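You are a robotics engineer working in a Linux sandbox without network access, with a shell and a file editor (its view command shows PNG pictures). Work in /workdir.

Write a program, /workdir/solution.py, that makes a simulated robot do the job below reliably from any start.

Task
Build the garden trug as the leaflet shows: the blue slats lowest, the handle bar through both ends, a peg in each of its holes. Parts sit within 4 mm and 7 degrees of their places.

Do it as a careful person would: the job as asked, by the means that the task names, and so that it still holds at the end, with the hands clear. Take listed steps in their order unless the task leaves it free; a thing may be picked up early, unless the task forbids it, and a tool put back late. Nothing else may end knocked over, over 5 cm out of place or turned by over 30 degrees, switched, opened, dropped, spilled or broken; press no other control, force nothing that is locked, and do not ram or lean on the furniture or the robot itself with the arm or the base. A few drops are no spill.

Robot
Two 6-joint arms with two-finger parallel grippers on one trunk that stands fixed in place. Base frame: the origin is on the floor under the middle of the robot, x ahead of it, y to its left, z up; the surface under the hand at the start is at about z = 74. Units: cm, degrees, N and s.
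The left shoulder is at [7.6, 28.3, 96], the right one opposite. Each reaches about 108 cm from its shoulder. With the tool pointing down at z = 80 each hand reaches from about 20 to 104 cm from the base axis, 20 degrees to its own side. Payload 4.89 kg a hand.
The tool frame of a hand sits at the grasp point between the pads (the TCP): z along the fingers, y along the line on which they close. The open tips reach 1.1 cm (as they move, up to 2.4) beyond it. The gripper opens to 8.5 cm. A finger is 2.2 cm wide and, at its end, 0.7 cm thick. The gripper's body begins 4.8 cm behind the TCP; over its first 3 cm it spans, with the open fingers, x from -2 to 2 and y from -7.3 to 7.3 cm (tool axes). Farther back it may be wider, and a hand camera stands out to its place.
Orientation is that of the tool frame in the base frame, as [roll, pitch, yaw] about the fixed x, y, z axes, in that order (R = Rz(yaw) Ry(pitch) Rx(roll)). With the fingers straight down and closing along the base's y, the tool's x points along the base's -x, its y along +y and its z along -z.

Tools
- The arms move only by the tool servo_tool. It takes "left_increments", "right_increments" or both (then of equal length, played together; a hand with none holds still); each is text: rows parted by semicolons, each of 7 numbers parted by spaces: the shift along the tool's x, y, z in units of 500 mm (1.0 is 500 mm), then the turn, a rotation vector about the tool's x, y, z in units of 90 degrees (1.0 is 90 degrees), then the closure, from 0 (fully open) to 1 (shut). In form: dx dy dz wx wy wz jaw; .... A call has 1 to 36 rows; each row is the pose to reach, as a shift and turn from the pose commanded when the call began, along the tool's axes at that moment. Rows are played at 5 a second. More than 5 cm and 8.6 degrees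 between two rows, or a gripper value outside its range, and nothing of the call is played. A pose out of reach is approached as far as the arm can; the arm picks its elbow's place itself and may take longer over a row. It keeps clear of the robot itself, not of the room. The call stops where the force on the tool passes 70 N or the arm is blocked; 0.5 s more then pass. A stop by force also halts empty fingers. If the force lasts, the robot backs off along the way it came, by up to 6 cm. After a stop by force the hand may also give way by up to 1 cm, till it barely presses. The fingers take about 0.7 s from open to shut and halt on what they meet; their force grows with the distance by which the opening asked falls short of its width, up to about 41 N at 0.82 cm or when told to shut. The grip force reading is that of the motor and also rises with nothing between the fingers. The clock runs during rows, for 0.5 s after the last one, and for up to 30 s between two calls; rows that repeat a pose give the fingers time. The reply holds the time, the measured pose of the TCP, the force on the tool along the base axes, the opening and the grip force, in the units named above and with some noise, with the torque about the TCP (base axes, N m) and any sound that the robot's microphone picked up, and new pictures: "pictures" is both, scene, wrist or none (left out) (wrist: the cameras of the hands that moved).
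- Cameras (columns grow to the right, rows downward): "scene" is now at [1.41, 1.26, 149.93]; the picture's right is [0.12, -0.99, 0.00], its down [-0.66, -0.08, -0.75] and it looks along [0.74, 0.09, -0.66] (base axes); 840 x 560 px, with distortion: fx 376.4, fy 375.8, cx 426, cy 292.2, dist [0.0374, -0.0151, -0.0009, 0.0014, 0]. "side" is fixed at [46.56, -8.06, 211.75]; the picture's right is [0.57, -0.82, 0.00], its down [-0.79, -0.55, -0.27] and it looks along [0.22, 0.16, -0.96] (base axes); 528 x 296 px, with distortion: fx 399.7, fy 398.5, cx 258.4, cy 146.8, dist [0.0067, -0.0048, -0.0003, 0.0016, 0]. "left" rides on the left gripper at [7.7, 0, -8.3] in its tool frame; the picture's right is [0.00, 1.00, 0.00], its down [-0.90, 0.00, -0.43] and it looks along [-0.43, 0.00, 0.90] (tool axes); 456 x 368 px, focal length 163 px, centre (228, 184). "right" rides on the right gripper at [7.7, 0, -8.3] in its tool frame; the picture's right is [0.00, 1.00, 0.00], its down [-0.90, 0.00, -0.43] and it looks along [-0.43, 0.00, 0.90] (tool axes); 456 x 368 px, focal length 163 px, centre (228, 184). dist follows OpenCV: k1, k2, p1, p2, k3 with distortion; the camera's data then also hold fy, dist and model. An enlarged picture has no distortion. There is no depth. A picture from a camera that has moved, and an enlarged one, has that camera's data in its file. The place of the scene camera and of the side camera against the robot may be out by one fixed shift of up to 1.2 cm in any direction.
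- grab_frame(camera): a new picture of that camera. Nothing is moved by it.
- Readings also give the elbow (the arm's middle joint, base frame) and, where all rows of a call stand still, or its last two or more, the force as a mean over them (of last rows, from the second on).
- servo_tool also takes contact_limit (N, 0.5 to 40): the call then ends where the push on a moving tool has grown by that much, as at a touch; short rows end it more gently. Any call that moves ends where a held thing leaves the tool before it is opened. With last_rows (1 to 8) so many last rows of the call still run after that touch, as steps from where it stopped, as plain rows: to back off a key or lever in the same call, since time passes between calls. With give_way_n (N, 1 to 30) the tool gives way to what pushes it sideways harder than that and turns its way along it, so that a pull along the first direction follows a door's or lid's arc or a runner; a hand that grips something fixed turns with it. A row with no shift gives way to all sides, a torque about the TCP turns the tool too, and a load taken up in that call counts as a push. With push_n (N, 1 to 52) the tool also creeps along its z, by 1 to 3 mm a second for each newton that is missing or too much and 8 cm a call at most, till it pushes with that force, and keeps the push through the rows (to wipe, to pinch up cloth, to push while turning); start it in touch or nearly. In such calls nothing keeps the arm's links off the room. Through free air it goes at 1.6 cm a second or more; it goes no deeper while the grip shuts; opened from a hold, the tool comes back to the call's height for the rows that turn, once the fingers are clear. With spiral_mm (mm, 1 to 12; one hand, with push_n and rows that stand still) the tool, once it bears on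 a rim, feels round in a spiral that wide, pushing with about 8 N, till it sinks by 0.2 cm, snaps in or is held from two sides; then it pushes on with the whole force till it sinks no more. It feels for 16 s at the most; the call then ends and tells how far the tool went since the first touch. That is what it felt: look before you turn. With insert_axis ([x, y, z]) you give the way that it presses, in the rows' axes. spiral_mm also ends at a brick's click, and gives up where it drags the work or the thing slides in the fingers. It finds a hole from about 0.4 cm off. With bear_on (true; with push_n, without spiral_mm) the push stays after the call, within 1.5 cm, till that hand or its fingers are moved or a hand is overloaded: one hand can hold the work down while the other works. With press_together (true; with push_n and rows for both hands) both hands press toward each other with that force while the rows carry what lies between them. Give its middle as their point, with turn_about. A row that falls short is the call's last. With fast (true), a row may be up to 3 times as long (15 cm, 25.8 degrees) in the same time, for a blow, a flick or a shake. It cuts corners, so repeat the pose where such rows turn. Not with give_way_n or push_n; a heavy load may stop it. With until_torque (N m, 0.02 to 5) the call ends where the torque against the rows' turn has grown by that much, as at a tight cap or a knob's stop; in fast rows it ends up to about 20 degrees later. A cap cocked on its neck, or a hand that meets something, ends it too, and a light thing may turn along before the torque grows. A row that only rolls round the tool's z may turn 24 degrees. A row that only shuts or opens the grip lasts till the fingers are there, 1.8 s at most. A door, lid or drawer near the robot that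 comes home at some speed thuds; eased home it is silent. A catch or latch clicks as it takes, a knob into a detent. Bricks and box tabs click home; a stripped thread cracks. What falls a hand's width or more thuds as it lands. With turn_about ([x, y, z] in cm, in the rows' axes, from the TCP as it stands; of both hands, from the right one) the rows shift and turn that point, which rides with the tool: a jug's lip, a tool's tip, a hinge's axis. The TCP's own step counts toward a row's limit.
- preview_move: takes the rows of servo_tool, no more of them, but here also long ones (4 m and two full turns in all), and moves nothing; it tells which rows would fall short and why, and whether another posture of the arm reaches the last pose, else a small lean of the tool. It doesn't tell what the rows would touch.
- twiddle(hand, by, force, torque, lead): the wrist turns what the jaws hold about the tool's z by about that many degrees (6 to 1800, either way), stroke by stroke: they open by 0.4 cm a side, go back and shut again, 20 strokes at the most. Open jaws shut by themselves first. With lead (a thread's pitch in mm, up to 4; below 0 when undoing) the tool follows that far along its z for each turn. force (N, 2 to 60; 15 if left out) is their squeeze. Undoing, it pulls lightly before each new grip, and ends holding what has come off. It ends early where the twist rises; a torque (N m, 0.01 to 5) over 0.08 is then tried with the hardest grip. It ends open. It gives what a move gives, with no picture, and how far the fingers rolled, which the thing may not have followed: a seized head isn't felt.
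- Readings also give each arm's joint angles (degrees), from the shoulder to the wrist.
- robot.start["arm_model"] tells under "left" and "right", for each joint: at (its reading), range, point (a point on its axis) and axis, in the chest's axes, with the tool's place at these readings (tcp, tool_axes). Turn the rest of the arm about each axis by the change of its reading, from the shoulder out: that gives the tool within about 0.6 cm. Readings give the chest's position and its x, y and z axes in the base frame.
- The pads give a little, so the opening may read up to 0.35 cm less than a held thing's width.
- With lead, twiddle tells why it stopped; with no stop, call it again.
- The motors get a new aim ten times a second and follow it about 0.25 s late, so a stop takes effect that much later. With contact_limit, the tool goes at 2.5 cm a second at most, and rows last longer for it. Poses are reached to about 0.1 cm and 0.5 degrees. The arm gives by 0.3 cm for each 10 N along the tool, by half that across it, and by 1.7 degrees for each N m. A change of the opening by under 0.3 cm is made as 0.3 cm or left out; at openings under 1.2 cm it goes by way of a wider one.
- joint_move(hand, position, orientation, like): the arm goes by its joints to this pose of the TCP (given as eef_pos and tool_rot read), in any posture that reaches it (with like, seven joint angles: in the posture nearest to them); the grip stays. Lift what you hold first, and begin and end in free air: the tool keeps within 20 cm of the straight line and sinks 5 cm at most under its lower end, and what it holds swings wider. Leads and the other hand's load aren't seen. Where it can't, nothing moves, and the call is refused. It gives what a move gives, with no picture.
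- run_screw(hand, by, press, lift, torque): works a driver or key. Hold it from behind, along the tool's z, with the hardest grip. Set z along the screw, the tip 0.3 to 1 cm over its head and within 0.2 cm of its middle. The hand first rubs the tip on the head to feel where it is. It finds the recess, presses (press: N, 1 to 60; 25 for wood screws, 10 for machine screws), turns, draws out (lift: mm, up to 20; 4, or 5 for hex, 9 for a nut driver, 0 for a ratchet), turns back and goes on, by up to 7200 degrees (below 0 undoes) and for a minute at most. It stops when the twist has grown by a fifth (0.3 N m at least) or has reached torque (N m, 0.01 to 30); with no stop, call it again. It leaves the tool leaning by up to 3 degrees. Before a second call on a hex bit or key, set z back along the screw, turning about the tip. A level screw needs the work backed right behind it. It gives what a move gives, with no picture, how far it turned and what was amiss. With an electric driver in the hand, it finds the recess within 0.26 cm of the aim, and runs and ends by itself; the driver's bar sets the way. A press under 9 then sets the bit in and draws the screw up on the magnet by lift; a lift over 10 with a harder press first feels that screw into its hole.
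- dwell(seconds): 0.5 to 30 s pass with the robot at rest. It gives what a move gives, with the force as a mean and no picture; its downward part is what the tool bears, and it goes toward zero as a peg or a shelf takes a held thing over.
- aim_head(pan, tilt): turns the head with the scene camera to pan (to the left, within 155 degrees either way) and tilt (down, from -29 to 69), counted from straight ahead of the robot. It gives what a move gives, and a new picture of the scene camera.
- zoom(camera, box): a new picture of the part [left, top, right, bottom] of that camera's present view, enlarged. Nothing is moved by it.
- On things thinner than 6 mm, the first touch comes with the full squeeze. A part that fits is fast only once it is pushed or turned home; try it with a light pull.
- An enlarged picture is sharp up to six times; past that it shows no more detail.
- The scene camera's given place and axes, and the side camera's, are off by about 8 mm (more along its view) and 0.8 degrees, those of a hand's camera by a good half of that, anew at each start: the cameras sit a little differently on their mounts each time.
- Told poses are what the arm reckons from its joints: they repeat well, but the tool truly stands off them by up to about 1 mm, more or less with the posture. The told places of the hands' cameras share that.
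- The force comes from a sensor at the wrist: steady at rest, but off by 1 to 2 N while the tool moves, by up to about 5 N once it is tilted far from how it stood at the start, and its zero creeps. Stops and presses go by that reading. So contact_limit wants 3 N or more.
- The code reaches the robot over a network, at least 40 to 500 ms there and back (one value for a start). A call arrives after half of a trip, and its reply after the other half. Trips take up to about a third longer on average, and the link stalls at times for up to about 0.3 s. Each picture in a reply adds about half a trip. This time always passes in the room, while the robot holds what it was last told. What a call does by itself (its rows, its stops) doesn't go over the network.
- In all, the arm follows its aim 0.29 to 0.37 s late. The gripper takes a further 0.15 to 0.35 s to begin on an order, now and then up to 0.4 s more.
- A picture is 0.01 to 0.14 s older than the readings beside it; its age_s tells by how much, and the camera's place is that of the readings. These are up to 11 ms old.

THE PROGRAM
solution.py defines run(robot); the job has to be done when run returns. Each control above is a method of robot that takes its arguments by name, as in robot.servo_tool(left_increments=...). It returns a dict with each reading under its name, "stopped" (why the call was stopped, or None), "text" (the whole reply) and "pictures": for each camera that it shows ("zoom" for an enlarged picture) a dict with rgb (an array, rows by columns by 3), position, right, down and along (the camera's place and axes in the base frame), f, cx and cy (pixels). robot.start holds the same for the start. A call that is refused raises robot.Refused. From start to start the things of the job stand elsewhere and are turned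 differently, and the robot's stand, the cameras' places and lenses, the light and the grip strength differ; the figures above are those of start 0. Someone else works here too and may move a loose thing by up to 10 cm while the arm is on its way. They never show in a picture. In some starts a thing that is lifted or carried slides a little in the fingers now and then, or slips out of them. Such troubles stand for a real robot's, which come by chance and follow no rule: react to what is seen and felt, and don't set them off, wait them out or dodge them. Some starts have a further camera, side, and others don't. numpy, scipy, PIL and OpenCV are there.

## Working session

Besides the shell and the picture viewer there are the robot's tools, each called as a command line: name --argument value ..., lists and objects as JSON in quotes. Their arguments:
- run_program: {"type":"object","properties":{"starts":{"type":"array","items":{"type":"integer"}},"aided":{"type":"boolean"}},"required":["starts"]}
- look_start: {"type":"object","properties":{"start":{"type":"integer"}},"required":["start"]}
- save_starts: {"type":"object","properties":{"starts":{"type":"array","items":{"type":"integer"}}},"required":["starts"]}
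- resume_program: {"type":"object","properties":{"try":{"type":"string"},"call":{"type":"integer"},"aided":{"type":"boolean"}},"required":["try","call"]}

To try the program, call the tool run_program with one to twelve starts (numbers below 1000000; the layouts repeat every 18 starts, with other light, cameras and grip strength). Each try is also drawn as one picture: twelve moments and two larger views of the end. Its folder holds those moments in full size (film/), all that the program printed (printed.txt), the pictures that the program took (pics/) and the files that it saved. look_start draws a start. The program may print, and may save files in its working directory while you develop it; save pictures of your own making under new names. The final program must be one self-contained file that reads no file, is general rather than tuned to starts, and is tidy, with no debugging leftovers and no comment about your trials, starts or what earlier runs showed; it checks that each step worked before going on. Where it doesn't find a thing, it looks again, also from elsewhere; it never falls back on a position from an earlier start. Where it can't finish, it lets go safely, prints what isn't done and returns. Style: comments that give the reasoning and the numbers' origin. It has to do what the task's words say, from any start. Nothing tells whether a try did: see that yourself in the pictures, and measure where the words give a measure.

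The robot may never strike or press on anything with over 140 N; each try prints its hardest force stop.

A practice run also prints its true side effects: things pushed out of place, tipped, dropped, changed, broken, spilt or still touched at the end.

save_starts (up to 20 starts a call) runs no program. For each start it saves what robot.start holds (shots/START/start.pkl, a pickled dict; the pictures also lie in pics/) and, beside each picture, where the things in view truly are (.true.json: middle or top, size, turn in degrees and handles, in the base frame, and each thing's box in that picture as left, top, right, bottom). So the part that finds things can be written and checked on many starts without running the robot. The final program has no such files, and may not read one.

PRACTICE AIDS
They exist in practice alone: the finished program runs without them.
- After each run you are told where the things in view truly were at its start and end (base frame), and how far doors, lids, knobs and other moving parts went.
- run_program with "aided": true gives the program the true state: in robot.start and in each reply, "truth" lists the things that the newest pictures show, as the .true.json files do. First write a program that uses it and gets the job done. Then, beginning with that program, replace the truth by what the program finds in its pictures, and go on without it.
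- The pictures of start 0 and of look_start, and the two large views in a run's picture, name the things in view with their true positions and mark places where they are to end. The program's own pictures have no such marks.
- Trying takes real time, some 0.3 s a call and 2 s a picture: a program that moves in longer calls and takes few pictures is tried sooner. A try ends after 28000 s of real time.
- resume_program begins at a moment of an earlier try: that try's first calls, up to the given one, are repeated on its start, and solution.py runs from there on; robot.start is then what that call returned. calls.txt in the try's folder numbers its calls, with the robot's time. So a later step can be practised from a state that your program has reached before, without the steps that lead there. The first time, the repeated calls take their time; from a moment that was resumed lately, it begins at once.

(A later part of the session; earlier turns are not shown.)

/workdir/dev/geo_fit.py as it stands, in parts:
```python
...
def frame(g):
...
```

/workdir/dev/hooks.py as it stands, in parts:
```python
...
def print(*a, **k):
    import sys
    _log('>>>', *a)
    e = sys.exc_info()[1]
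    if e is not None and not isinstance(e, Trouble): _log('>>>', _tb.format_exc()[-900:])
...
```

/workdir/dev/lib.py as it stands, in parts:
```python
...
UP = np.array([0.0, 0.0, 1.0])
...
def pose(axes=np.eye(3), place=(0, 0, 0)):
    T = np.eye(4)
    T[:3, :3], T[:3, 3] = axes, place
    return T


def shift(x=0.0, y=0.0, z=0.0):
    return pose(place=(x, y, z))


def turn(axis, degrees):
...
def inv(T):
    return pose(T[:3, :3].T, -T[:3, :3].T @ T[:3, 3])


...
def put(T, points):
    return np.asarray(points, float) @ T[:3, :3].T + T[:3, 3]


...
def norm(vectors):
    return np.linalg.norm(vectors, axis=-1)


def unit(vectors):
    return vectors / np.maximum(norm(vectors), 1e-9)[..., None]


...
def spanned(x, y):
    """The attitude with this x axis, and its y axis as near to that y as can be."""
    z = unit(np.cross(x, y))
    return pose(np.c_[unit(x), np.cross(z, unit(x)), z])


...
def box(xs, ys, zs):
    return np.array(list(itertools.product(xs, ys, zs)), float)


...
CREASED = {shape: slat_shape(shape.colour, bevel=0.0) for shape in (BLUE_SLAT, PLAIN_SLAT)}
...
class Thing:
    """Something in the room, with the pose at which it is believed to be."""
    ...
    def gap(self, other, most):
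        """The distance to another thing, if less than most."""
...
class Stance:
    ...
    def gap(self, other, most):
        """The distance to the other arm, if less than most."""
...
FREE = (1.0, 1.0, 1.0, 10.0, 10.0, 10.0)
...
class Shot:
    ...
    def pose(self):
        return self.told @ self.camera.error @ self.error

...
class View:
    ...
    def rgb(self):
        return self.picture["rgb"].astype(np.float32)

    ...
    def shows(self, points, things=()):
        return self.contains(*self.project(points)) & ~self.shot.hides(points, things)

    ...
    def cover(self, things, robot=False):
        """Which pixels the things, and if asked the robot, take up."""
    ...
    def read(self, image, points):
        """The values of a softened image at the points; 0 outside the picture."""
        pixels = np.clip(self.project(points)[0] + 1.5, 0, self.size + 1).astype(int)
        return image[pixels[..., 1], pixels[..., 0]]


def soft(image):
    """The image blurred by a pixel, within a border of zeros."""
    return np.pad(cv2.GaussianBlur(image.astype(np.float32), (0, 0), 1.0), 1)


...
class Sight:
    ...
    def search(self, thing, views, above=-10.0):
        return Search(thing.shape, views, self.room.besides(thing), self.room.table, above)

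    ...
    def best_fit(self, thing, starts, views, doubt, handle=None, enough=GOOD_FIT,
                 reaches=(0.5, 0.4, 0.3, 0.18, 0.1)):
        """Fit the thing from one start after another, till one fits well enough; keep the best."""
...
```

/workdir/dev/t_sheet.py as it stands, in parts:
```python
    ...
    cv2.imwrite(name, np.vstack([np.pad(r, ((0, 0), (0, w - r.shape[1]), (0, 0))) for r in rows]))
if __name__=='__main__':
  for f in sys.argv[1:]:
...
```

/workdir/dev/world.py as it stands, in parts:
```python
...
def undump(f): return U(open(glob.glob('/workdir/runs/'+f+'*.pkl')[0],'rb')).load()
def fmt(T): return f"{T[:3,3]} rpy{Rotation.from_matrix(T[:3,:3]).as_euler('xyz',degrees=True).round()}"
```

run_program --starts '[3,5,7,8,9,11,14,15,16,17,18,20]'

```text
start 3: the program ran to its end; ended at 1018 s after 379 calls; force stops 0; side effects: none; picture: runs/034_start3/film.png
truly, at the start (base frame, cm): trug frame middle [81.8, 5.7, 83.0], turned -75.0 degrees; side slat middle [84.6, 32.5, 76.5], turned -90.0 degrees; side slat middle [84.6, -22.5, 76.5], turned -90.0 degrees; side slat middle [89.4, 32.5, 76.5], turned -90.0 degrees; side slat middle [89.4, -22.5, 76.5], turned -90.0 degrees; handle bar middle [65.2, 10.7, 75.0], turned 94.0 degrees; locking peg middle [77.6, -29.2, 76.5], turned 84.0 degrees; locking peg middle [61.1, -9.9, 76.5], turned 16.0 degrees
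truly, at the end (base frame, cm): trug frame middle [81.8, 5.7, 83.0], turned -76.0 degrees; side slat middle [86.4, 6.8, 77.1], turned -76.0 degrees; side slat middle [77.2, 4.7, 77.1], turned -76.0 degrees; side slat middle [86.3, 6.8, 80.9], turned 104.0 degrees; side slat middle [77.3, 4.6, 80.9], turned 104.0 degrees; handle bar middle [81.8, 5.8, 88.9], turned -76.0 degrees; locking peg middle [78.6, 18.3, 89.6], turned 56.0 degrees; locking peg middle [85.0, -6.9, 89.6], turned -75.0 degrees
[148] >>> forced drop 3 in plain slat [ 0.1 -0.9 20.3]
[151] >>> Trouble: the plain slat slipped out of the right hand.

start 5: the program ran to its end; ended at 1608 s after 427 calls; force stops 0; side effects: none; picture: runs/034_start5/film.png
truly, at the start (base frame, cm): trug frame middle [78.7, 16.1, 83.0], turned -87.0 degrees; side slat middle [74.6, 42.5, 76.5], turned -90.0 degrees; side slat middle [74.6, -12.5, 76.5], turned -90.0 degrees; side slat middle [79.4, 42.5, 76.5], turned -90.0 degrees; side slat middle [79.4, -12.5, 76.5], turned -90.0 degrees; handle bar middle [54.9, 21.4, 75.0], turned 88.0 degrees; locking peg middle [83.0, -4.7, 76.5], turned 93.0 degrees; locking peg middle [64.2, 8.3, 76.5], turned -134.0 degrees
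truly, at the end (base frame, cm): trug frame middle [78.6, 16.0, 83.0], turned -87.0 degrees; side slat middle [83.2, 16.2, 77.1], turned 94.0 degrees; side slat middle [73.8, 15.7, 77.1], turned 94.0 degrees; side slat middle [83.3, 16.3, 80.9], turned 94.0 degrees; side slat middle [78.3, 15.6, 79.1], turned 104.0 degrees; handle bar middle [54.9, 21.4, 75.0], turned 88.0 degrees; locking peg middle [83.0, -4.7, 76.5], turned 93.0 degrees; locking peg middle [64.2, 8.3, 76.5], turned -134.0 degrees
[150] >>> forced drop 3 in plain slat [-0.3  1.6 22.1]
[153] >>> Trouble: the plain slat slipped out of the right hand.
[228] >>> Trouble: there is nothing to be seen that makes a plain slat on a blue one.
[291] >>> Trouble: there is nothing to be seen that makes a plain slat on a blue one.
[353] >>> Trouble: there is nothing to be seen that makes a plain slat on a blue one.
[427] >>> Trouble: there is nothing to be seen that makes a plain slat on a blue one.
[427] >>> Not done: a plain slat on a blue one.
[427] >>> Not done: the bar through both ends.
[427] >>> Not done: a peg in the bar.
[427] >>> Not done: a peg in the bar.

start 7: the program ran to its end; ended at 753 s after 301 calls; force stops 0; side effects: none; picture: runs/034_start7/film.png
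truly, at the start (base frame, cm): trug frame middle [74.0, 12.6, 83.0], turned -93.0 degrees; side slat middle [74.6, 37.5, 76.5], turned -90.0 degrees; side slat middle [74.6, -17.5, 76.5], turned -90.0 degrees; side slat middle [79.4, 37.5, 76.5], turned -90.0 degrees; side slat middle [79.4, -17.5, 76.5], turned -90.0 degrees; handle bar middle [60.8, 19.8, 75.0], turned -104.0 degrees; locking peg middle [83.1, 1.3, 76.5], turned 67.0 degrees; locking peg middle [60.7, -2.2, 76.5], turned -81.0 degrees
truly, at the end (base frame, cm): trug frame middle [74.0, 12.5, 83.0], turned -93.0 degrees; side slat middle [78.7, 12.3, 77.1], turned 87.0 degrees; side slat middle [69.2, 12.7, 77.1], turned -93.0 degrees; side slat middle [78.6, 12.4, 80.9], turned 87.0 degrees; side slat middle [69.2, 12.8, 80.9], turned -93.0 degrees; handle bar middle [74.0, 12.6, 88.9], turned -93.0 degrees; locking peg middle [73.4, -0.3, 89.6], turned 45.0 degrees; locking peg middle [74.6, 25.5, 89.6], turned 41.0 degrees
[275] >>> no forced drop

start 8: the program ran to its end; ended at 1089 s after 413 calls; force stops 0; side effects: none; picture: runs/034_start8/film.png
truly, at the start (base frame, cm): trug frame middle [75.9, 13.6, 83.0], turned -107.0 degrees; side slat middle [74.6, 42.5, 76.5], turned -90.0 degrees; side slat middle [74.6, -12.5, 76.5], turned -90.0 degrees; side slat middle [79.4, 42.5, 76.5], turned -90.0 degrees; side slat middle [79.4, -12.5, 76.5], turned -90.0 degrees; handle bar middle [59.3, 34.9, 75.0], turned 79.0 degrees; locking peg middle [62.7, -2.8, 76.5], turned 147.0 degrees; locking peg middle [58.7, 12.3, 76.5], turned -87.0 degrees
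truly, at the end (base frame, cm): trug frame middle [76.1, 13.4, 83.0], turned -105.0 degrees; side slat middle [80.7, 12.2, 77.1], turned -105.0 degrees; side slat middle [71.7, 14.7, 77.1], turned 75.0 degrees; side slat middle [80.7, 12.2, 80.9], turned -105.0 degrees; side slat middle [71.6, 14.7, 80.9], turned -105.0 degrees; handle bar middle [76.1, 13.4, 88.9], turned 75.0 degrees; locking peg middle [72.6, 0.9, 89.6], turned 57.0 degrees; locking peg middle [79.6, 26.0, 89.6], turned -178.0 degrees
[148] >>> Trouble: the plain slat slipped out of the right hand.
[175] >>> forced drop 3 in plain slat [-0.2  3.4 21.4]
[178] >>> Trouble: the plain slat slipped out of the right hand.

start 9: the program ran to its end; ended at 1466 s after 464 calls; force stops 0; side effects: none; picture: runs/034_start9/film.png
truly, at the start (base frame, cm): trug frame middle [91.1, 17.6, 83.0], turned -83.0 degrees; side slat middle [89.6, 47.5, 76.5], turned -90.0 degrees; side slat middle [89.6, -7.5, 76.5], turned -90.0 degrees; side slat middle [94.4, 47.5, 76.5], turned -90.0 degrees; side slat middle [94.4, -7.5, 76.5], turned -90.0 degrees; handle bar middle [70.4, 22.8, 75.0], turned 84.0 degrees; locking peg middle [78.6, 15.5, 76.5], turned -129.0 degrees; locking peg middle [83.3, -13.5, 76.5], turned -171.0 degrees
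truly, at the end (base frame, cm): trug frame middle [91.1, 17.6, 83.0], turned -83.0 degrees; side slat middle [95.8, 18.2, 77.1], turned -82.0 degrees; side slat middle [86.5, 16.9, 77.1], turned 98.0 degrees; side slat middle [95.7, 18.3, 80.9], turned 98.0 degrees; side slat middle [90.7, 17.6, 80.0], turned -80.0 degrees; handle bar middle [70.4, 22.8, 75.0], turned 84.0 degrees; locking peg middle [78.6, 15.5, 76.5], turned -129.0 degrees; locking peg middle [83.3, -13.5, 76.5], turned -171.0 degrees
[ 57] >>> Trouble: the blue slat slipped out of the left hand.
[198] >>> Trouble: the plain slat slipped out of the left hand.
[259] >>> no forced drop
[274] >>> forced drop 3 in plain slat [ 1.4  0.4 21.8]
[277] >>> Trouble: the plain slat slipped out of the left hand.
[348] >>> Trouble: there is nothing to be seen that makes a plain slat on a blue one.
[406] >>> Trouble: there is nothing to be seen that makes a plain slat on a blue one.
[464] >>> Trouble: there is nothing to be seen that makes a plain slat on a blue one.
[464] >>> Not done: a plain slat on a blue one.
[464] >>> Not done: the bar through both ends.
[464] >>> Not done: a peg in the bar.
[464] >>> Not done: a peg in the bar.

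start 11: the program ran to its end; ended at 1407 s after 494 calls; force stops 0; side effects: none; picture: runs/034_start11/film.png
truly, at the start (base frame, cm): trug frame middle [85.4, 22.2, 83.0], turned -89.0 degrees; side slat middle [84.6, 52.5, 76.5], turned -90.0 degrees; side slat middle [84.6, -2.5, 76.5], turned -90.0 degrees; side slat middle [89.4, 52.5, 76.5], turned -90.0 degrees; side slat middle [89.4, -2.5, 76.5], turned -90.0 degrees; handle bar middle [68.8, 10.4, 75.0], turned -86.0 degrees; locking peg middle [73.5, 17.4, 76.5], turned -34.0 degrees; locking peg middle [73.3, 13.6, 76.5], turned 168.0 degrees
truly, at the end (base frame, cm): trug frame middle [85.3, 22.2, 83.0], turned -89.0 degrees; side slat middle [90.0, 22.2, 77.1], turned -89.0 degrees; side slat middle [80.7, 22.2, 77.1], turned 91.0 degrees; side slat middle [90.0, 22.1, 80.9], turned 91.0 degrees; side slat middle [80.6, 22.1, 80.9], turned 91.0 degrees; handle bar middle [85.3, 22.1, 88.9], turned 91.0 degrees; locking peg middle [85.2, 35.2, 89.6], turned 76.0 degrees; locking peg middle [85.4, 9.2, 89.6], turned 135.0 degrees
[215] >>> forced drop 5 behind peg [ 5.5 -7.6 15.5]
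[218] >>> Trouble: the peg slipped out of the left hand.
[270] >>> Trouble: no hand can get at the peg.
[285] >>> DRAW False
[293] >>> TAKE OUT True
[317] >>> DRAW False
[325] >>> TAKE OUT True

start 14: the program ran to its end; ended at 843 s after 374 calls; force stops 0; side effects: none; picture: runs/034_start14/film.png
truly, at the start (base frame, cm): trug frame middle [86.4, 22.0, 83.0], turned -101.0 degrees; side slat middle [84.6, 47.5, 76.5], turned -90.0 degrees; side slat middle [84.6, -7.5, 76.5], turned -90.0 degrees; side slat middle [89.4, 47.5, 76.5], turned -90.0 degrees; side slat middle [89.4, -7.5, 76.5], turned -90.0 degrees; handle bar middle [67.4, 30.5, 75.0], turned 98.0 degrees; locking peg middle [74.3, 21.7, 76.5], turned 32.0 degrees; locking peg middle [75.4, 3.8, 76.5], turned -93.0 degrees
truly, at the end (base frame, cm): trug frame middle [86.3, 22.0, 83.0], turned -102.0 degrees; side slat middle [91.0, 21.1, 77.1], turned -102.0 degrees; side slat middle [81.7, 23.0, 77.1], turned 78.0 degrees; side slat middle [90.9, 21.1, 80.9], turned -102.0 degrees; side slat middle [81.7, 23.0, 80.9], turned 78.0 degrees; handle bar middle [86.3, 22.0, 88.9], turned 79.0 degrees; locking peg middle [88.9, 34.8, 89.6], turned 112.0 degrees; locking peg middle [83.8, 9.2, 89.6], turned -179.0 degrees
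[ 79] >>> forced drop 1 in blue slat [-0.2 -1.3 20.7]
[ 82] >>> Trouble: the blue slat slipped out of the left hand.

start 15: the program ran to its end; ended at 1833 s after 543 calls; force stops 0; side effects: none; picture: runs/034_start15/film.png
truly, at the start (base frame, cm): trug frame middle [79.5, 10.9, 83.0], turned -90.0 degrees; side slat middle [84.6, 37.5, 76.5], turned -90.0 degrees; side slat middle [84.6, -17.5, 76.5], turned -90.0 degrees; side slat middle [89.4, 37.5, 76.5], turned -90.0 degrees; side slat middle [89.4, -17.5, 76.5], turned -90.0 degrees; handle bar middle [71.0, 10.0, 75.0], turned -90.0 degrees; locking peg middle [64.0, -3.1, 76.5], turned 164.0 degrees; locking peg middle [93.5, 0.2, 76.5], turned 16.0 degrees
truly, at the end (base frame, cm): trug frame middle [79.6, 10.9, 83.0], turned -90.0 degrees; side slat middle [84.2, 10.9, 77.1], turned 90.0 degrees; side slat middle [74.9, 10.9, 77.1], turned 90.0 degrees; side slat middle [64.1, 15.1, 75.9], turned -90.0 degrees; side slat middle [81.7, 11.3, 79.6], turned -90.0 degrees; handle bar middle [71.0, 10.0, 75.0], turned -90.0 degrees; locking peg middle [64.0, -3.1, 76.5], turned 164.0 degrees; locking peg middle [93.5, 0.2, 76.5], turned 16.0 degrees
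[167] >>> forced drop 3 in plain slat [ 1.2 -0.9 20.7]
[170] >>> Trouble: the plain slat slipped out of the right hand.
[221] >>> Trouble: no hand can get at the plain slat.
[278] >>> TAKE OUT True
[310] >>> Trouble: the fingers met something on the way down to the blue slat.
[384] >>> Trouble: there is nothing to be seen that makes a blue slat in its groove.
[408] >>> Trouble: the blue slat is not where it was.
[470] >>> Trouble: the fingers met something on the way down to the blue slat.
[543] >>> Trouble: there is nothing to be seen that makes a blue slat in its groove.
[543] >>> Not done: a blue slat in its groove.
[543] >>> Not done: a plain slat on a blue one.
[543] >>> Not done: a plain slat on a blue one.
[543] >>> Not done: the bar through both ends.
[543] >>> Not done: a peg in the bar.
[543] >>> Not done: a peg in the bar.

start 16: the program ran to its end; ended at 909 s after 332 calls; force stops 0; side effects: none; picture: runs/034_start16/film.png
truly, at the start (base frame, cm): trug frame middle [82.1, 15.6, 83.0], turned -76.0 degrees; side slat middle [79.6, 42.5, 76.5], turned -90.0 degrees; side slat middle [79.6, -12.5, 76.5], turned -90.0 degrees; side slat middle [84.4, 42.5, 76.5], turned -90.0 degrees; side slat middle [84.4, -12.5, 76.5], turned -90.0 degrees; handle bar middle [62.9, 22.9, 75.0], turned -86.0 degrees; locking peg middle [55.4, -8.7, 76.5], turned -165.0 degrees; locking peg middle [75.7, -24.2, 76.5], turned -14.0 degrees
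truly, at the end (base frame, cm): trug frame middle [82.1, 15.6, 83.0], turned -76.0 degrees; side slat middle [86.5, 16.8, 77.1], turned 104.0 degrees; side slat middle [77.5, 14.5, 77.1], turned 104.0 degrees; side slat middle [86.6, 16.7, 80.9], turned 104.0 degrees; side slat middle [77.5, 14.5, 80.9], turned 104.0 degrees; handle bar middle [82.1, 15.6, 88.9], turned -76.0 degrees; locking peg middle [85.1, 2.9, 89.6], turned 104.0 degrees; locking peg middle [79.0, 28.2, 89.6], turned -61.0 degrees
[181] >>> forced drop 4 in bar [-5.3  1.4 21. ]
[184] >>> Trouble: the bar slipped out of the left hand.

start 17: the program ran to its end; ended at 1274 s after 410 calls; force stops 0; side effects: none; picture: runs/034_start17/film.png
truly, at the start (base frame, cm): trug frame middle [79.8, 9.3, 83.0], turned -89.0 degrees; side slat middle [79.6, 37.5, 76.5], turned -90.0 degrees; side slat middle [79.6, -17.5, 76.5], turned -90.0 degrees; side slat middle [84.4, 37.5, 76.5], turned -90.0 degrees; side slat middle [84.4, -17.5, 76.5], turned -90.0 degrees; handle bar middle [68.4, 9.0, 75.0], turned -90.0 degrees; locking peg middle [61.3, -18.6, 76.5], turned 44.0 degrees; locking peg middle [64.7, 0.8, 76.5], turned 78.0 degrees
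truly, at the end (base frame, cm): trug frame middle [79.8, 9.3, 83.0], turned -89.0 degrees; side slat middle [84.5, 9.3, 77.1], turned 91.0 degrees; side slat middle [75.0, 9.2, 77.1], turned 91.0 degrees; side slat middle [84.4, 9.3, 80.9], turned 91.0 degrees; side slat middle [77.8, 9.9, 79.5], turned -64.0 degrees; handle bar middle [68.4, 9.0, 75.0], turned -90.0 degrees; locking peg middle [61.3, -18.6, 76.5], turned 44.0 degrees; locking peg middle [64.7, 0.8, 76.5], turned 78.0 degrees
[147] >>> forced drop 3 in plain slat [ 0.4  2.2 20.2]
[150] >>> Trouble: the plain slat slipped out of the right hand.
[225] >>> Trouble: there is nothing to be seen that makes a plain slat on a blue one.
[287] >>> Trouble: there is nothing to be seen that makes a plain slat on a blue one.
[348] >>> Trouble: there is nothing to be seen that makes a plain slat on a blue one.
[410] >>> Trouble: there is nothing to be seen that makes a plain slat on a blue one.
[410] >>> Not done: a plain slat on a blue one.
[410] >>> Not done: the bar through both ends.
[410] >>> Not done: a peg in the bar.
[410] >>> Not done: a peg in the bar.

start 18: the program ran to its end; ended at 905 s after 364 calls; force stops 0; side effects: none; picture: runs/034_start18/film.png
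truly, at the start (base frame, cm): trug frame middle [80.7, 17.1, 83.0], turned -92.0 degrees; side slat middle [79.6, 47.5, 76.5], turned -90.0 degrees; side slat middle [79.6, -7.5, 76.5], turned -90.0 degrees; side slat middle [84.4, 47.5, 76.5], turned -90.0 degrees; side slat middle [84.4, -7.5, 76.5], turned -90.0 degrees; handle bar middle [70.3, 17.7, 75.0], turned -90.0 degrees; locking peg middle [87.6, -3.5, 76.5], turned -131.0 degrees; locking peg middle [90.6, 8.0, 76.5], turned 162.0 degrees
truly, at the end (base frame, cm): trug frame middle [80.7, 17.1, 83.0], turned -92.0 degrees; side slat middle [85.4, 16.9, 77.1], turned 88.0 degrees; side slat middle [75.9, 17.3, 77.1], turned 88.0 degrees; side slat middle [76.0, 17.3, 80.9], turned 88.0 degrees; side slat middle [85.4, 17.0, 80.9], turned 88.0 degrees; handle bar middle [80.7, 17.1, 88.9], turned 88.0 degrees; locking peg middle [81.2, 30.0, 89.6], turned 134.0 degrees; locking peg middle [80.2, 4.2, 89.6], turned 40.0 degrees
[111] >>> Trouble: the plain slat slipped out of the left hand.
[302] >>> forced drop 6 behind peg [-2.5 -9.4 14. ]
[305] >>> Trouble: the peg slipped out of the left hand.

start 20: the program ran to its end; ended at 565 s after 273 calls; force stops 0; side effects: none; picture: runs/034_start20/film.png
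truly, at the start (base frame, cm): trug frame middle [72.5, 21.5, 83.0], turned -92.0 degrees; side slat middle [69.6, 47.5, 76.5], turned -90.0 degrees; side slat middle [69.6, -7.5, 76.5], turned -90.0 degrees; side slat middle [74.4, 47.5, 76.5], turned -90.0 degrees; side slat middle [74.4, -7.5, 76.5], turned -90.0 degrees; handle bar middle [58.9, 19.3, 75.0], turned -102.0 degrees; locking peg middle [63.3, 41.6, 76.5], turned 113.0 degrees; locking peg middle [85.4, -4.6, 76.5], turned 110.0 degrees
truly, at the end (base frame, cm): trug frame middle [72.5, 21.5, 83.0], turned -92.0 degrees; side slat middle [77.2, 21.4, 77.1], turned 88.0 degrees; side slat middle [67.9, 21.7, 77.1], turned -92.0 degrees; side slat middle [77.3, 21.4, 80.9], turned 88.0 degrees; side slat middle [67.8, 21.7, 80.9], turned -92.0 degrees; handle bar middle [72.5, 21.5, 88.9], turned -92.0 degrees; locking peg middle [72.9, 34.6, 89.6], turned -169.0 degrees; locking peg middle [72.1, 8.6, 89.6], turned -175.0 degrees
[246] >>> no forced drop
```

```bash
cd /workdir; for s in 5 9 17 15; do echo == $s; ls runs/034_start$s | grep pkl | tr '\n' ' '; echo; grep -E "RECOG|>>>|plan plain|PUSH" runs/034_start$s/log.txt | awk '/forced drop 3/{f=1} f' | head -8 | cut -c1-170; done; python3 - <<'EOF'
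import cv2,numpy as np,re
ims=[]
for s in (5,9,17,15):
    L=open(f'runs/034_start{s}/log.txt').read().split('forced drop 3')[1]
    n=re.search(r'o\d+_recognise.jpg',L)[0]
    im=cv2.imread(f'runs/034_start{s}/{n}');ims.append(cv2.resize(im,(1000,505),interpolation=cv2.INTER_AREA))
cv2.imwrite('tmp/a.jpg',np.vstack([np.hstack(ims[:2]),np.hstack(ims[2:])]))
EOF
```

```text
== 5
d0169_rec.pkl d0181_rec.pkl d0193_rec.pkl d0205_rec.pkl d0217_rec.pkl d0228_rec.pkl d0243_rec.pkl d0256_rec.pkl d0268_rec.pkl d0280_rec.pkl d0291_rec.pkl d0306_rec.pkl d0318_rec.pkl d0330_rec.pkl d0342_rec.pkl d0353_rec.pkl d0368_rec.pkl d0380_rec.pkl d0391_rec.pkl d0404_rec.pkl d0416_rec.pkl d0427_rec.pkl 
[150   430s] >>> forced drop 3 in plain slat [-0.3  1.6 22.1]
[153   436s] >>> Trouble: the plain slat slipped out of the right hand.
[169   494s] RECOGNISE plain slat [77.06 15.58] False o041_recognise.jpg cpu 10.7
[181   552s] RECOGNISE plain slat [87.73 15.93] False o043_recognise.jpg cpu 11.5
[193   614s] RECOGNISE plain slat [ 83.73 -12.07] False o045_recognise.jpg cpu 7.7
[205   667s] RECOGNISE plain slat [83.73 43.93] False o047_recognise.jpg cpu 5.9
[217   716s] RECOGNISE plain slat [62.73  1.93] False o049_recognise.jpg cpu 12.5
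[228   765s] RECOGNISE plain slat [62.73 33.93] False o051_recognise.jpg cpu 7.3
== 9
d0035_pick.pkl d0073_pick.pkl d0073_rec.pkl d0105_pick.pkl d0105_rec.pkl d0187_pick.pkl d0215_pick.pkl d0215_rec.pkl d0293_rec.pkl d0304_rec.pkl d0315_rec.pkl d0326_rec.pkl d0337_rec.pkl d0348_rec.pkl d0362_rec.pkl d0373_rec.pkl d0384_rec.pkl d0395_rec.pkl d0406_rec.pkl d0420_rec.pkl d0431_rec.pkl d0442_rec.pkl d0453_rec.pkl d0464_rec.pkl 
[274   762s] >>> forced drop 3 in plain slat [ 1.4  0.4 21.8]
[277   768s] >>> Trouble: the plain slat slipped out of the left hand.
[293   815s] RECOGNISE plain slat [90.37 18.92] False o055_recognise.jpg cpu 12.9
[304   864s] RECOGNISE plain slat [100.22  17.56] False o057_recognise.jpg cpu 8.2
[315   903s] RECOGNISE plain slat [ 96.22 -10.44] False o059_recognise.jpg cpu 2.4
[326   942s] RECOGNISE plain slat [96.22 45.56] False o061_recognise.jpg cpu 8.4
[337   982s] RECOGNISE plain slat [75.22  3.56] False o063_recognise.jpg cpu 9.8
[348  1028s] RECOGNISE plain slat [75.22 35.56] False o065_recognise.jpg cpu 10.9
== 17
d0166_rec.pkl d0178_rec.pkl d0189_rec.pkl d0201_rec.pkl d0213_rec.pkl d0225_rec.pkl d0240_rec.pkl d0251_rec.pkl d0263_rec.pkl d0275_rec.pkl d0287_rec.pkl d0302_rec.pkl d0313_rec.pkl d0325_rec.pkl d0336_rec.pkl d0348_rec.pkl d0363_rec.pkl d0374_rec.pkl d0386_rec.pkl d0398_rec.pkl d0410_rec.pkl 
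[147   364s] >>> forced drop 3 in plain slat [ 0.4  2.2 20.2]
[150   370s] >>> Trouble: the plain slat slipped out of the right hand.
[166   413s] RECOGNISE plain slat [77.58  9.63] False o037_recognise.jpg cpu 13.3
[178   465s] RECOGNISE plain slat [88.82  9.26] False o039_recognise.jpg cpu 10.5
[189   510s] RECOGNISE plain slat [ 84.82 -18.74] False o041_recognise.jpg cpu 6.7
[201   553s] RECOGNISE plain slat [84.82 37.26] False o043_recognise.jpg cpu 4.8
[213   591s] RECOGNISE plain slat [63.82 -4.74] False o045_recognise.jpg cpu 3.8
[225   634s] RECOGNISE plain slat [63.82 27.26] False o047_recognise.jpg cpu 5.2
== 15
d0046_rec.pkl d0187_rec.pkl d0199_rec.pkl d0210_rec.pkl d0221_pick.pkl d0221_rec.pkl d0235_rec.pkl d0247_rec.pkl d0259_rec.pkl d0270_pick.pkl d0270_rec.pkl d0301_pick.pkl d0301_rec.pkl d0325_rec.pkl d0338_rec.pkl d0350_rec.pkl d0362_rec.pkl d0373_rec.pkl d0384_rec.pkl d0400_rec.pkl d0403_pick.pkl d0423_rec.pkl d0435_rec.pkl d0447_rec.pkl 
[167   442s] >>> forced drop 3 in plain slat [ 1.2 -0.9 20.7]
[170   448s] >>> Trouble: the plain slat slipped out of the right hand.
[187   502s] RECOGNISE plain slat [80.35 12.12] False o040_recognise.jpg cpu 11.6
[199   553s] RECOGNISE plain slat [88.56 10.89] False o042_recognise.jpg cpu 13.6
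[210   607s] RECOGNISE plain slat [ 84.56 -17.11] [74.85 10.87 80.88] rpy[ 2.5 -0.8 90.4] o044_recognise.jpg cpu 4.0
[221   648s] RECOGNISE plain slat [74.85 10.87] [83.63 12.17 74.43] rpy[ 90.   -0.  -89.9] o046_recognise.jpg cpu 14.3
[221   648s] plan plain slat [83.63 12.17 74.43] -> [74.85 10.87 80.87] inf cpu 0.5
[221   648s] PUSH plain slat [83.63 12.17 74.43] rpy[ 90.   -0.  -89.9] None cpu 0.0
```

View /workdir/tmp/a.jpg

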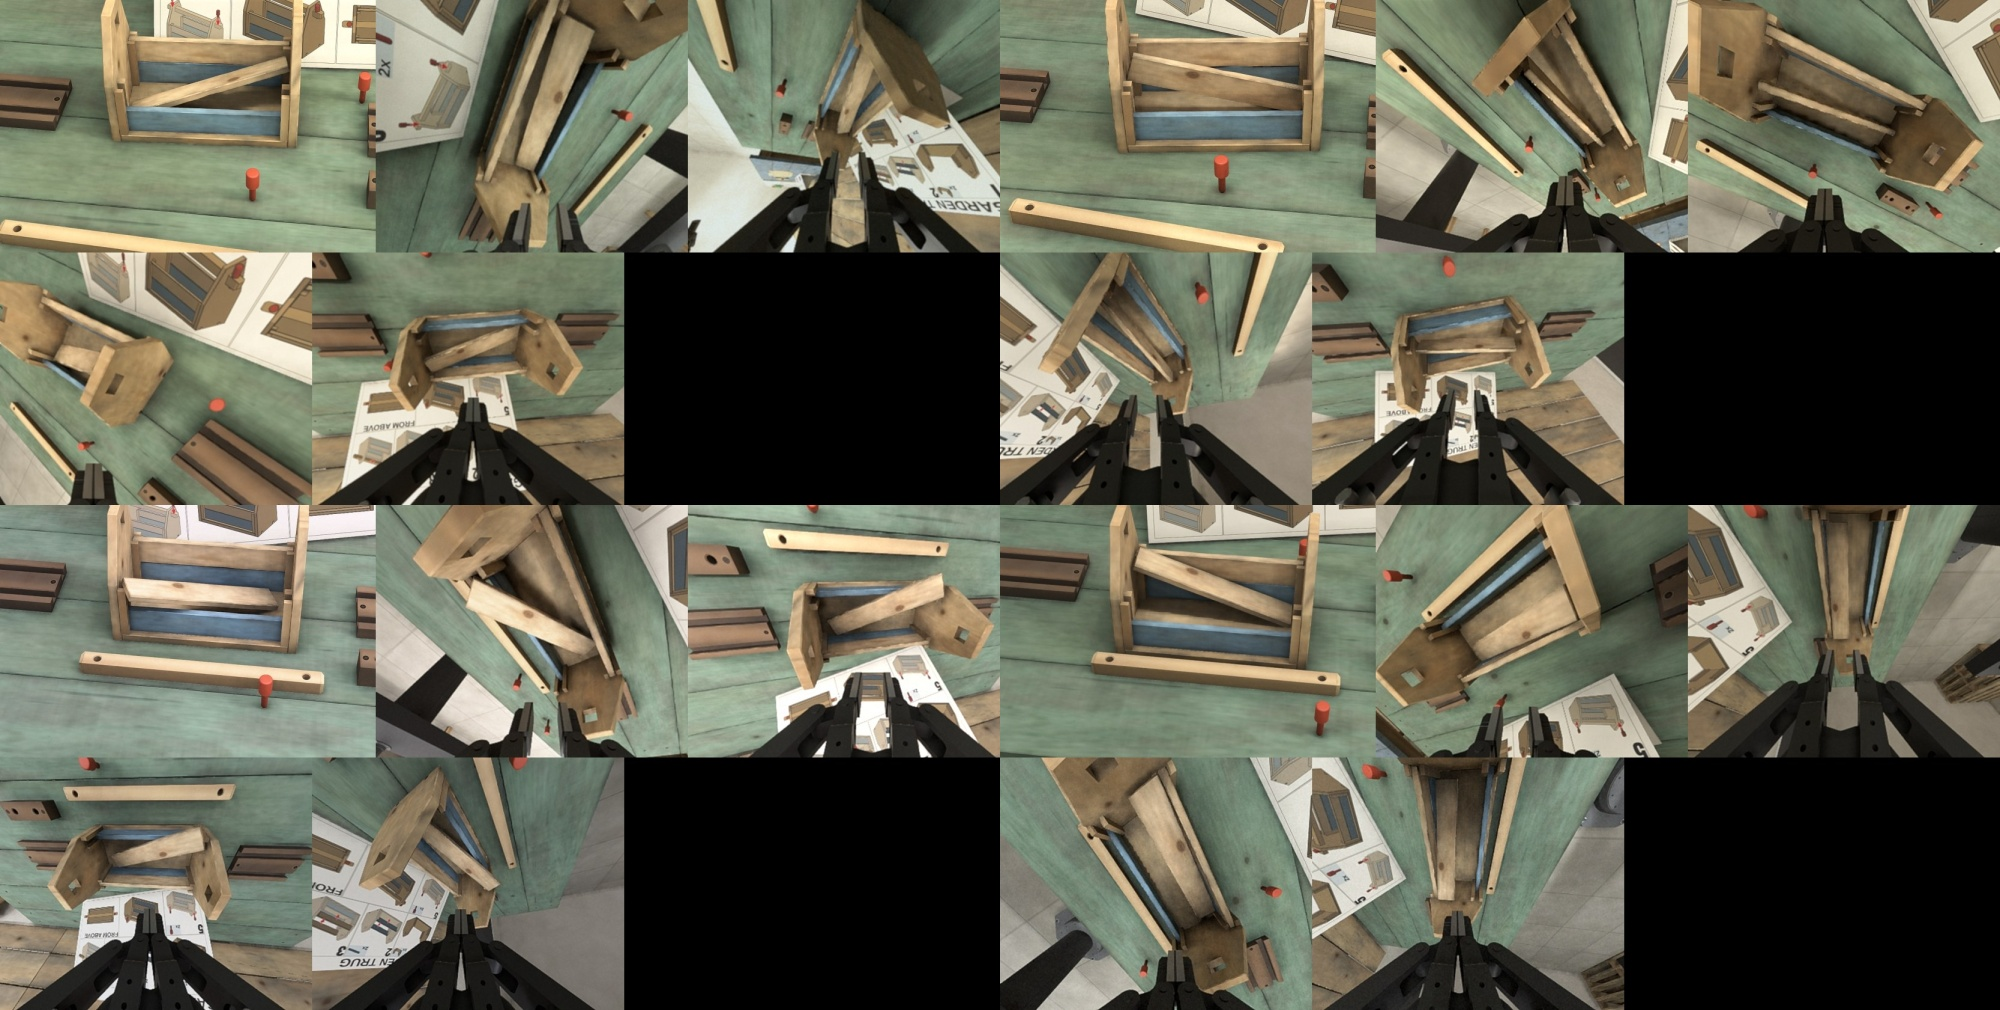

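```bash
cd /workdir/dev; cp -r ../src ../tmp/src_v3; cat > t_within.py <<'EOF'
from world import *
np.set_printoptions(precision=1,suppress=True,linewidth=180)
def within(self, frame, pitch=0.3, full=0.2, base=0.3):
    axes = np.linspace(-8, 8, 9), np.arange(-9, 9, pitch), np.arange(0, 14, pitch)
    points, sharp = put(frame.pose, box(*axes)), 0
    for view in self.views:
        across = pitch / 2 * unit(np.cross(frame.pose[:3, 0], points - view.shot.pose[:3, 3]))
        def step(image, width):
            return view.read(image, points + width * across) - view.read(image, points - width * across)
        change = norm(np.array([step(np.log(soft(view.rgb[..., k]) + 10), 1) for k in range(3)]).T)
        known = np.any([abs(step(soft(view.cover([t])), 2)) > 0.5 for t in self.known], axis=0)
        sharp += (view.shows(points, self.known) & ~known) * (np.minimum(change / full, 1) - base)
    sharp = sharp.reshape([len(axis) for axis in axes]).astype(np.float32)
    slopes = box((1,), *[np.arange(-0.6, 0.61, pitch / 8)] * 2)
    lines = np.array([sum(np.roll(layer, np.round(-x * slope[1:] / pitch).astype(int), (0, 1))
                          for x, layer in zip(axes[0], sharp)) for slope in slopes])
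    found = []
    for roll in range(0, 180, 10):
        edges = put(turn("x", roll), box((0,), (-.45, .45), (-1.9, 1.9)))
        scores = sum(np.roll(lines, np.round(-edge[1:] / pitch).astype(int), (1, 2)) for edge in edges)
        k, y, z = np.unravel_index(scores.argmax(), scores.shape)
        found.append((scores.max(), frame.pose @ shift(0, axes[1][y], axes[2][z]) @ spanned(slopes[k], np.cross(UP, slopes[k])) @ turn("x", roll)))
    return sorted(found, key=lambda e: -e[0])
if __name__=='__main__':
  for f in sys.argv[1:]:
    d=undump(f);job=d['job'];views=d['views'];s=job.sight;part=d['part']
    se=s.search(part,views);t=time.time();P=within(se,s.frame);print(f,round(time.time()-t,1))
    m=Thing('m',CREASED[part.shape],None)
    for sc,T in P[:4]:
        r=s.best_fit(m,[T],views,FREE,None,0.9,(0.5,0.3,0.24,0.18,0.1))
        print('    ',round(float(sc)),fmt(inv(s.frame.pose)@T),round(r,2),fmt(inv(s.frame.pose)@m.pose),round(min(m.gap(t,1) for t in job.room.things),2))
EOF
(python3 t_within.py 034_start5/d0169 034_start9/d0293 034_start17/d0166 034_start15/d0187 034_start5/d0181 034_start9/d0304 034_start17/d0178 034_start15/d0199 > ../tmp/p1.txt 2>&1 &); python3 t_within.py 033_start3/d0137 033_start5/d0196 033_start7/d0175 033_start8/d0168 032_start14/d0311_rec 021_start16/d0448 021_start16/d0246 032_start11/d0097_rec; sleep 3; cat ../tmp/p1.txt
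```

```text
033_start3/d0137 3.6
     103 [ 0.  -2.4  4.8] rpy[80.  0. -0.] 0.78 [-0.2 -2.3  4.9] rpy[76.  0. -0.] -0.31
     100 [-0.   2.1  6.3] rpy[110.   0.  -0.] 0.48 [-0.1  2.2  6.2] rpy[123.   0.  -0.] -0.42
     100 [-0.   2.1  6.3] rpy[120.   0.  -0.] 0.49 [0.  2.1 6.2] rpy[123.  -0.  -0.] -0.4
     99 [ 0.  -2.4  4.8] rpy[90.  4. -0.] 0.71 [ 0.1 -2.3  4.9] rpy[89.  3. -0.] -0.15
033_start5/d0196 3.7
     58 [0.  2.1 3.3] rpy[20.  0. -0.] 0.78 [-0.   2.3  3.4] rpy[25. -0.  0.] -0.14
     58 [0.  1.8 3. ] rpy[40.  0. -0.] 0.66 [-0.1  1.9  3. ] rpy[37. -0.  0.] -0.06
     58 [0.  1.2 5.4] rpy[150.   0.  -0.] 0.45 [0.1 1.1 5.1] rpy[143.   0.   0.] -0.03
     57 [0.  0.9 5.4] rpy[170.   0.  -0.] 0.47 [-0.1  0.9  6. ] rpy[171.  -0.   0.] 0.02
033_start7/d0175 3.4
     83 [0.  0.6 3.3] rpy[170.   0.  -0.] 0.85 [-0.   0.6  3. ] rpy[170.  -0.  -0.] -0.11
     81 [0.  2.4 4.8] rpy[100.  -2.  -0.] 0.88 [0.1 2.4 4.5] rpy[90. -0. -0.] -0.35
     79 [-0.   0.9  3.3] rpy[ 0.  0. -0.] 0.94 [-0.1  0.9  3. ] rpy[-1. -0. -0.] -0.09
     79 [0.  2.1 5.7] rpy[120.   0.  -0.] 0.6 [0.  2.2 6.1] rpy[115.   0.   0.] -0.28
033_start8/d0168 3.0
     94 [0.  0.6 4.8] rpy[170.   0.  -0.] 0.49 [0.  0.4 4.4] rpy[164.  -0.  -0.] 0.04
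     90 [0.  1.5 6.9] rpy[160.  -2.  -0.] 0.63 [0.1 1.3 6.7] rpy[158.  -0.  -0.] -0.06
     86 [0.  1.5 6.6] rpy[150.  -2.  -0.] 0.53 [0.1 1.6 6.4] rpy[149.  -2.   0.] -0.09
     84 [0.  1.8 7.2] rpy[140.   0.  -0.] 0.32 [0.1 1.8 6.9] rpy[135.   0.  -0.] -0.04
032_start14/d0311_rec 3.0
     95 [ 0.  -0.9  2.4] rpy[90.  0. -0.] 0.51 [-0.1 -1.1  2.1] rpy[94.  0. -0.] -0.04
     93 [ 0.  -0.9  3. ] rpy[60.  0. -0.] 0.66 [-0.  -0.9  2.8] rpy[50. -0.  0.] -0.08
     92 [ 0.  -0.3  3.9] rpy[50.  0. -0.] 0.64 [ 0.  -0.7  3. ] rpy[63. -0.  0.] 0.07
     89 [ 0.  -0.9  2.7] rpy[70.  0. -0.] 0.69 [ 0.  -1.   2.5] rpy[68. -0. -0.] 0.06
021_start16/d0448 2.9
     77 [-0.   0.6  2.4] rpy[90.  0. -2.] 0.57 [-0.   0.7  2.1] rpy[64.  1. -2.] -0.52
     76 [0.  0.6 2.1] rpy[100.   0.  -2.] 0.62 [-0.   0.7  2. ] rpy[104.  -1.  -1.] -0.22
     73 [0.  0.  0.3] rpy[40.  0. -0.] 0.61 [-0.   0.4  0.8] rpy[48. -1. -1.] -0.12
     70 [ 0.  -0.3  0. ] rpy[30.  0. -0.] 0.56 [-0.  -0.1  0.4] rpy[28. -2.  1.] -0.15
021_start16/d0246 2.9
     78 [0.  0.3 3.6] rpy[140.   0.  -9.] 0.36 [-0.1  0.4  3.5] rpy[145.   0.  -9.] -0.14
     71 [-0.   0.   3.9] rpy[150.   0.  -9.] 0.36 [0.1 0.  3.9] rpy[154.   1.  -9.] -0.1
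     69 [-0.   0.6  3. ] rpy[130.  -2.  -9.] 0.39 [-0.1  0.7  3. ] rpy[128.  -2.  -9.] -0.27
     68 [-0.  -1.8  4.2] rpy[30.  0. -9.] 0.37 [-0.  -1.8  4.1] rpy[27. -0. -9.] -0.3
032_start11/d0097_rec 2.7
     68 [ 0.  -5.4  6.6] rpy[50.  0. -0.] 0.61 [-0.1 -5.3  6.6] rpy[52. -0.  0.] -0.42
     67 [ 0.  -5.1  6.9] rpy[40.  0. -0.] 0.63 [ 0.2 -5.   6.9] rpy[50. -1.  0.] -0.36
     64 [ 0.  -4.8  6.9] rpy[30.  0. -0.] 0.55 [ 0.  -4.9  6.8] rpy[38. -0.  1.] -0.41
     64 [ 0.  -5.1  6.6] rpy[60.  0. -0.] 0.59 [-0.  -5.   6.7] rpy[72.  0.  0.] -0.43
034_start5/d0169 3.8
     72 [-0.   0.6  5.1] rpy[100.  12.  11.] 0.83 [-0.3  0.6  5.1] rpy[112.  16.  10.] -0.08
     67 [-0.   0.6  5.1] rpy[90. 14. 11.] 0.56 [-0.3  0.5  5.1] rpy[101.  13.   9.] -0.1
     61 [-0.   0.6  5.1] rpy[80. 12. 13.] 0.5 [-0.2  0.5  5.3] rpy[82. 15. 10.] -0.08
     60 [0.  0.3 4.2] rpy[70. 16. 11.] 0.46 [-0.5  0.4  4.2] rpy[58. 17. 11.] -0.57
034_start9/d0293 3.2
     78 [0.  0.9 6.6] rpy[ 10. -15.   4.] 0.56 [-0.2  0.9  6.3] rpy[ 12. -14.   3.] -0.23
     75 [ 0.   1.2 10.2] rpy[50.  0. -0.] 0.46 [ 0.   1.2 10.2] rpy[47. -1. -0.] 0.05
     74 [0.  0.  4.8] rpy[40. -4. -0.] 0.35 [0.  0.  4.7] rpy[36. -5.  1.] -0.05
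     73 [0.  2.4 4.8] rpy[130.  -2.  -0.] 0.45 [0.2 2.4 4.6] rpy[131.  -1.  -0.] -0.39
034_start17/d0166 3.1
     73 [0.  1.5 5.1] rpy[ 60. -10.  21.] 0.47 [-0.1  1.4  5. ] rpy[ 59. -10.  22.] -0.31
     72 [0.  1.8 5.7] rpy[ 90. -21.  24.] 0.67 [0.1 1.9 5.4] rpy[ 93. -21.  25.] -0.11
     72 [0.  2.1 6. ] rpy[ 80. -19.  24.] 0.64 [0.4 2.1 5.7] rpy[ 91. -20.  24.] 0.05
     71 [0.  1.5 5.1] rpy[ 70. -12.  21.] 0.44 [-0.2  1.6  5. ] rpy[ 73. -13.  21.] -0.31
034_start15/d0187 3.1
     89 [-0.   5.4  4.5] rpy[60.  0. -0.] 0.72 [-0.1  5.3  4.3] rpy[52. -1. -0.] -0.42
     85 [0.  5.4 4.8] rpy[50.  0. -0.] 0.78 [-0.1  5.6  4.7] rpy[38. -1. -0.] -0.43
     84 [-0.   4.5  6. ] rpy[110.   0.  -0.] 0.43 [-0.1  4.4  5.7] rpy[112.   0.  -0.] -0.41
     83 [-0.   5.4  2.4] rpy[100.   0.  -0.] 0.79 [-0.2  5.5  2.4] rpy[107.   0.  -0.] -0.4
034_start5/d0181 3.3
     81 [-0.   0.6  5.1] rpy[100.  14.  11.] 0.8 [-0.3  0.5  5.1] rpy[111.  16.  10.] -0.03
     79 [0.  0.3 6. ] rpy[120.  14.  11.] 0.73 [-0.   0.5  5.5] rpy[124.  15.  11.] -0.35
     76 [0.  0.3 5.7] rpy[110.  14.  11.] 0.61 [-0.   0.4  5.6] rpy[118.  15.  11.] -0.36
     69 [0.  0.6 5.4] rpy[90. 11.  9.] 0.48 [-0.2  0.5  5.2] rpy[90. 11. 10.] -0.18
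034_start9/d0304 3.2
     78 [-0.   0.   5.4] rpy[170. -15.   2.] 0.73 [-0.1  0.3  5.8] rpy[173. -16.   3.] -0.21
     74 [0.  0.3 6. ] rpy[ -0. -19.   2.] 0.87 [-0.   0.5  5.8] rpy[ -3. -16.   3.] -0.19
     74 [ 0.  -0.3  3.3] rpy[160.   0.  -0.] 0.41 [-0.  -0.3  3.1] rpy[163.   1.  -0.] -0.14
     71 [0.  1.8 6. ] rpy[60. -2. -0.] 0.37 [-0.1  1.9  5.9] rpy[62. -4.  0.] -0.24
034_start17/d0178 2.9
     67 [0.  1.8 6. ] rpy[100. -21.  24.] 0.56 [0.2 1.8 5.8] rpy[104. -21.  25.] -0.05
     63 [0.  1.8 5.7] rpy[ 90. -22.  24.] 0.74 [0.2 1.8 5.4] rpy[ 93. -21.  25.] -0.18
     61 [0.  1.8 6. ] rpy[ 80. -21.  24.] 0.61 [0.3 1.8 5.7] rpy[ 79. -21.  25.] -0.09
     60 [0.  3.3 7.2] rpy[10.  0. -0.] 0.39 [0.1 3.3 7.1] rpy[ 6.  1. -0.] -0.4
034_start15/d0199 2.8
     78 [0.  1.5 5.7] rpy[ 80. -22.  -0.] 0.42 [-0.1  1.7  5.6] rpy[ 74. -23.   0.] -0.58
     78 [0.  1.5 5.7] rpy[ 90. -22.  -0.] 0.54 [-0.   1.7  5.6] rpy[ 97. -22.   1.] -0.19
     75 [-0.   1.5  6.6] rpy[100. -24.  -0.] 0.44 [0.  1.7 6.5] rpy[ 93. -24.  -0.] -0.17
     74 [-0.   1.5  6.6] rpy[120. -19.  -0.] 0.54 [-0.3  1.6  6.4] rpy[124. -22.   0.] -0.04
```

```bash
cd /workdir; ls; cat dev/build.sh; wc -l src/*.py; diff -rq src tmp/src_v3
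```

```text
dev
pics
runs
shots
solution.py
src
start0
tmp
#!/bin/bash
# usage: build.sh [extra files]  -> lib.py (library only) and solution.py
cd /workdir; cat src/[a-z]_*.py > dev/lib.py; cat dev/lib.py "$@" > solution.py
   345 src/a_geometry.py
   159 src/b_body.py
   478 src/c_vision.py
   156 src/d_arms.py
   220 src/e_room.py
   370 src/f_sight.py
   391 src/g_plan.py
   425 src/h_job.py
  2544 total
```

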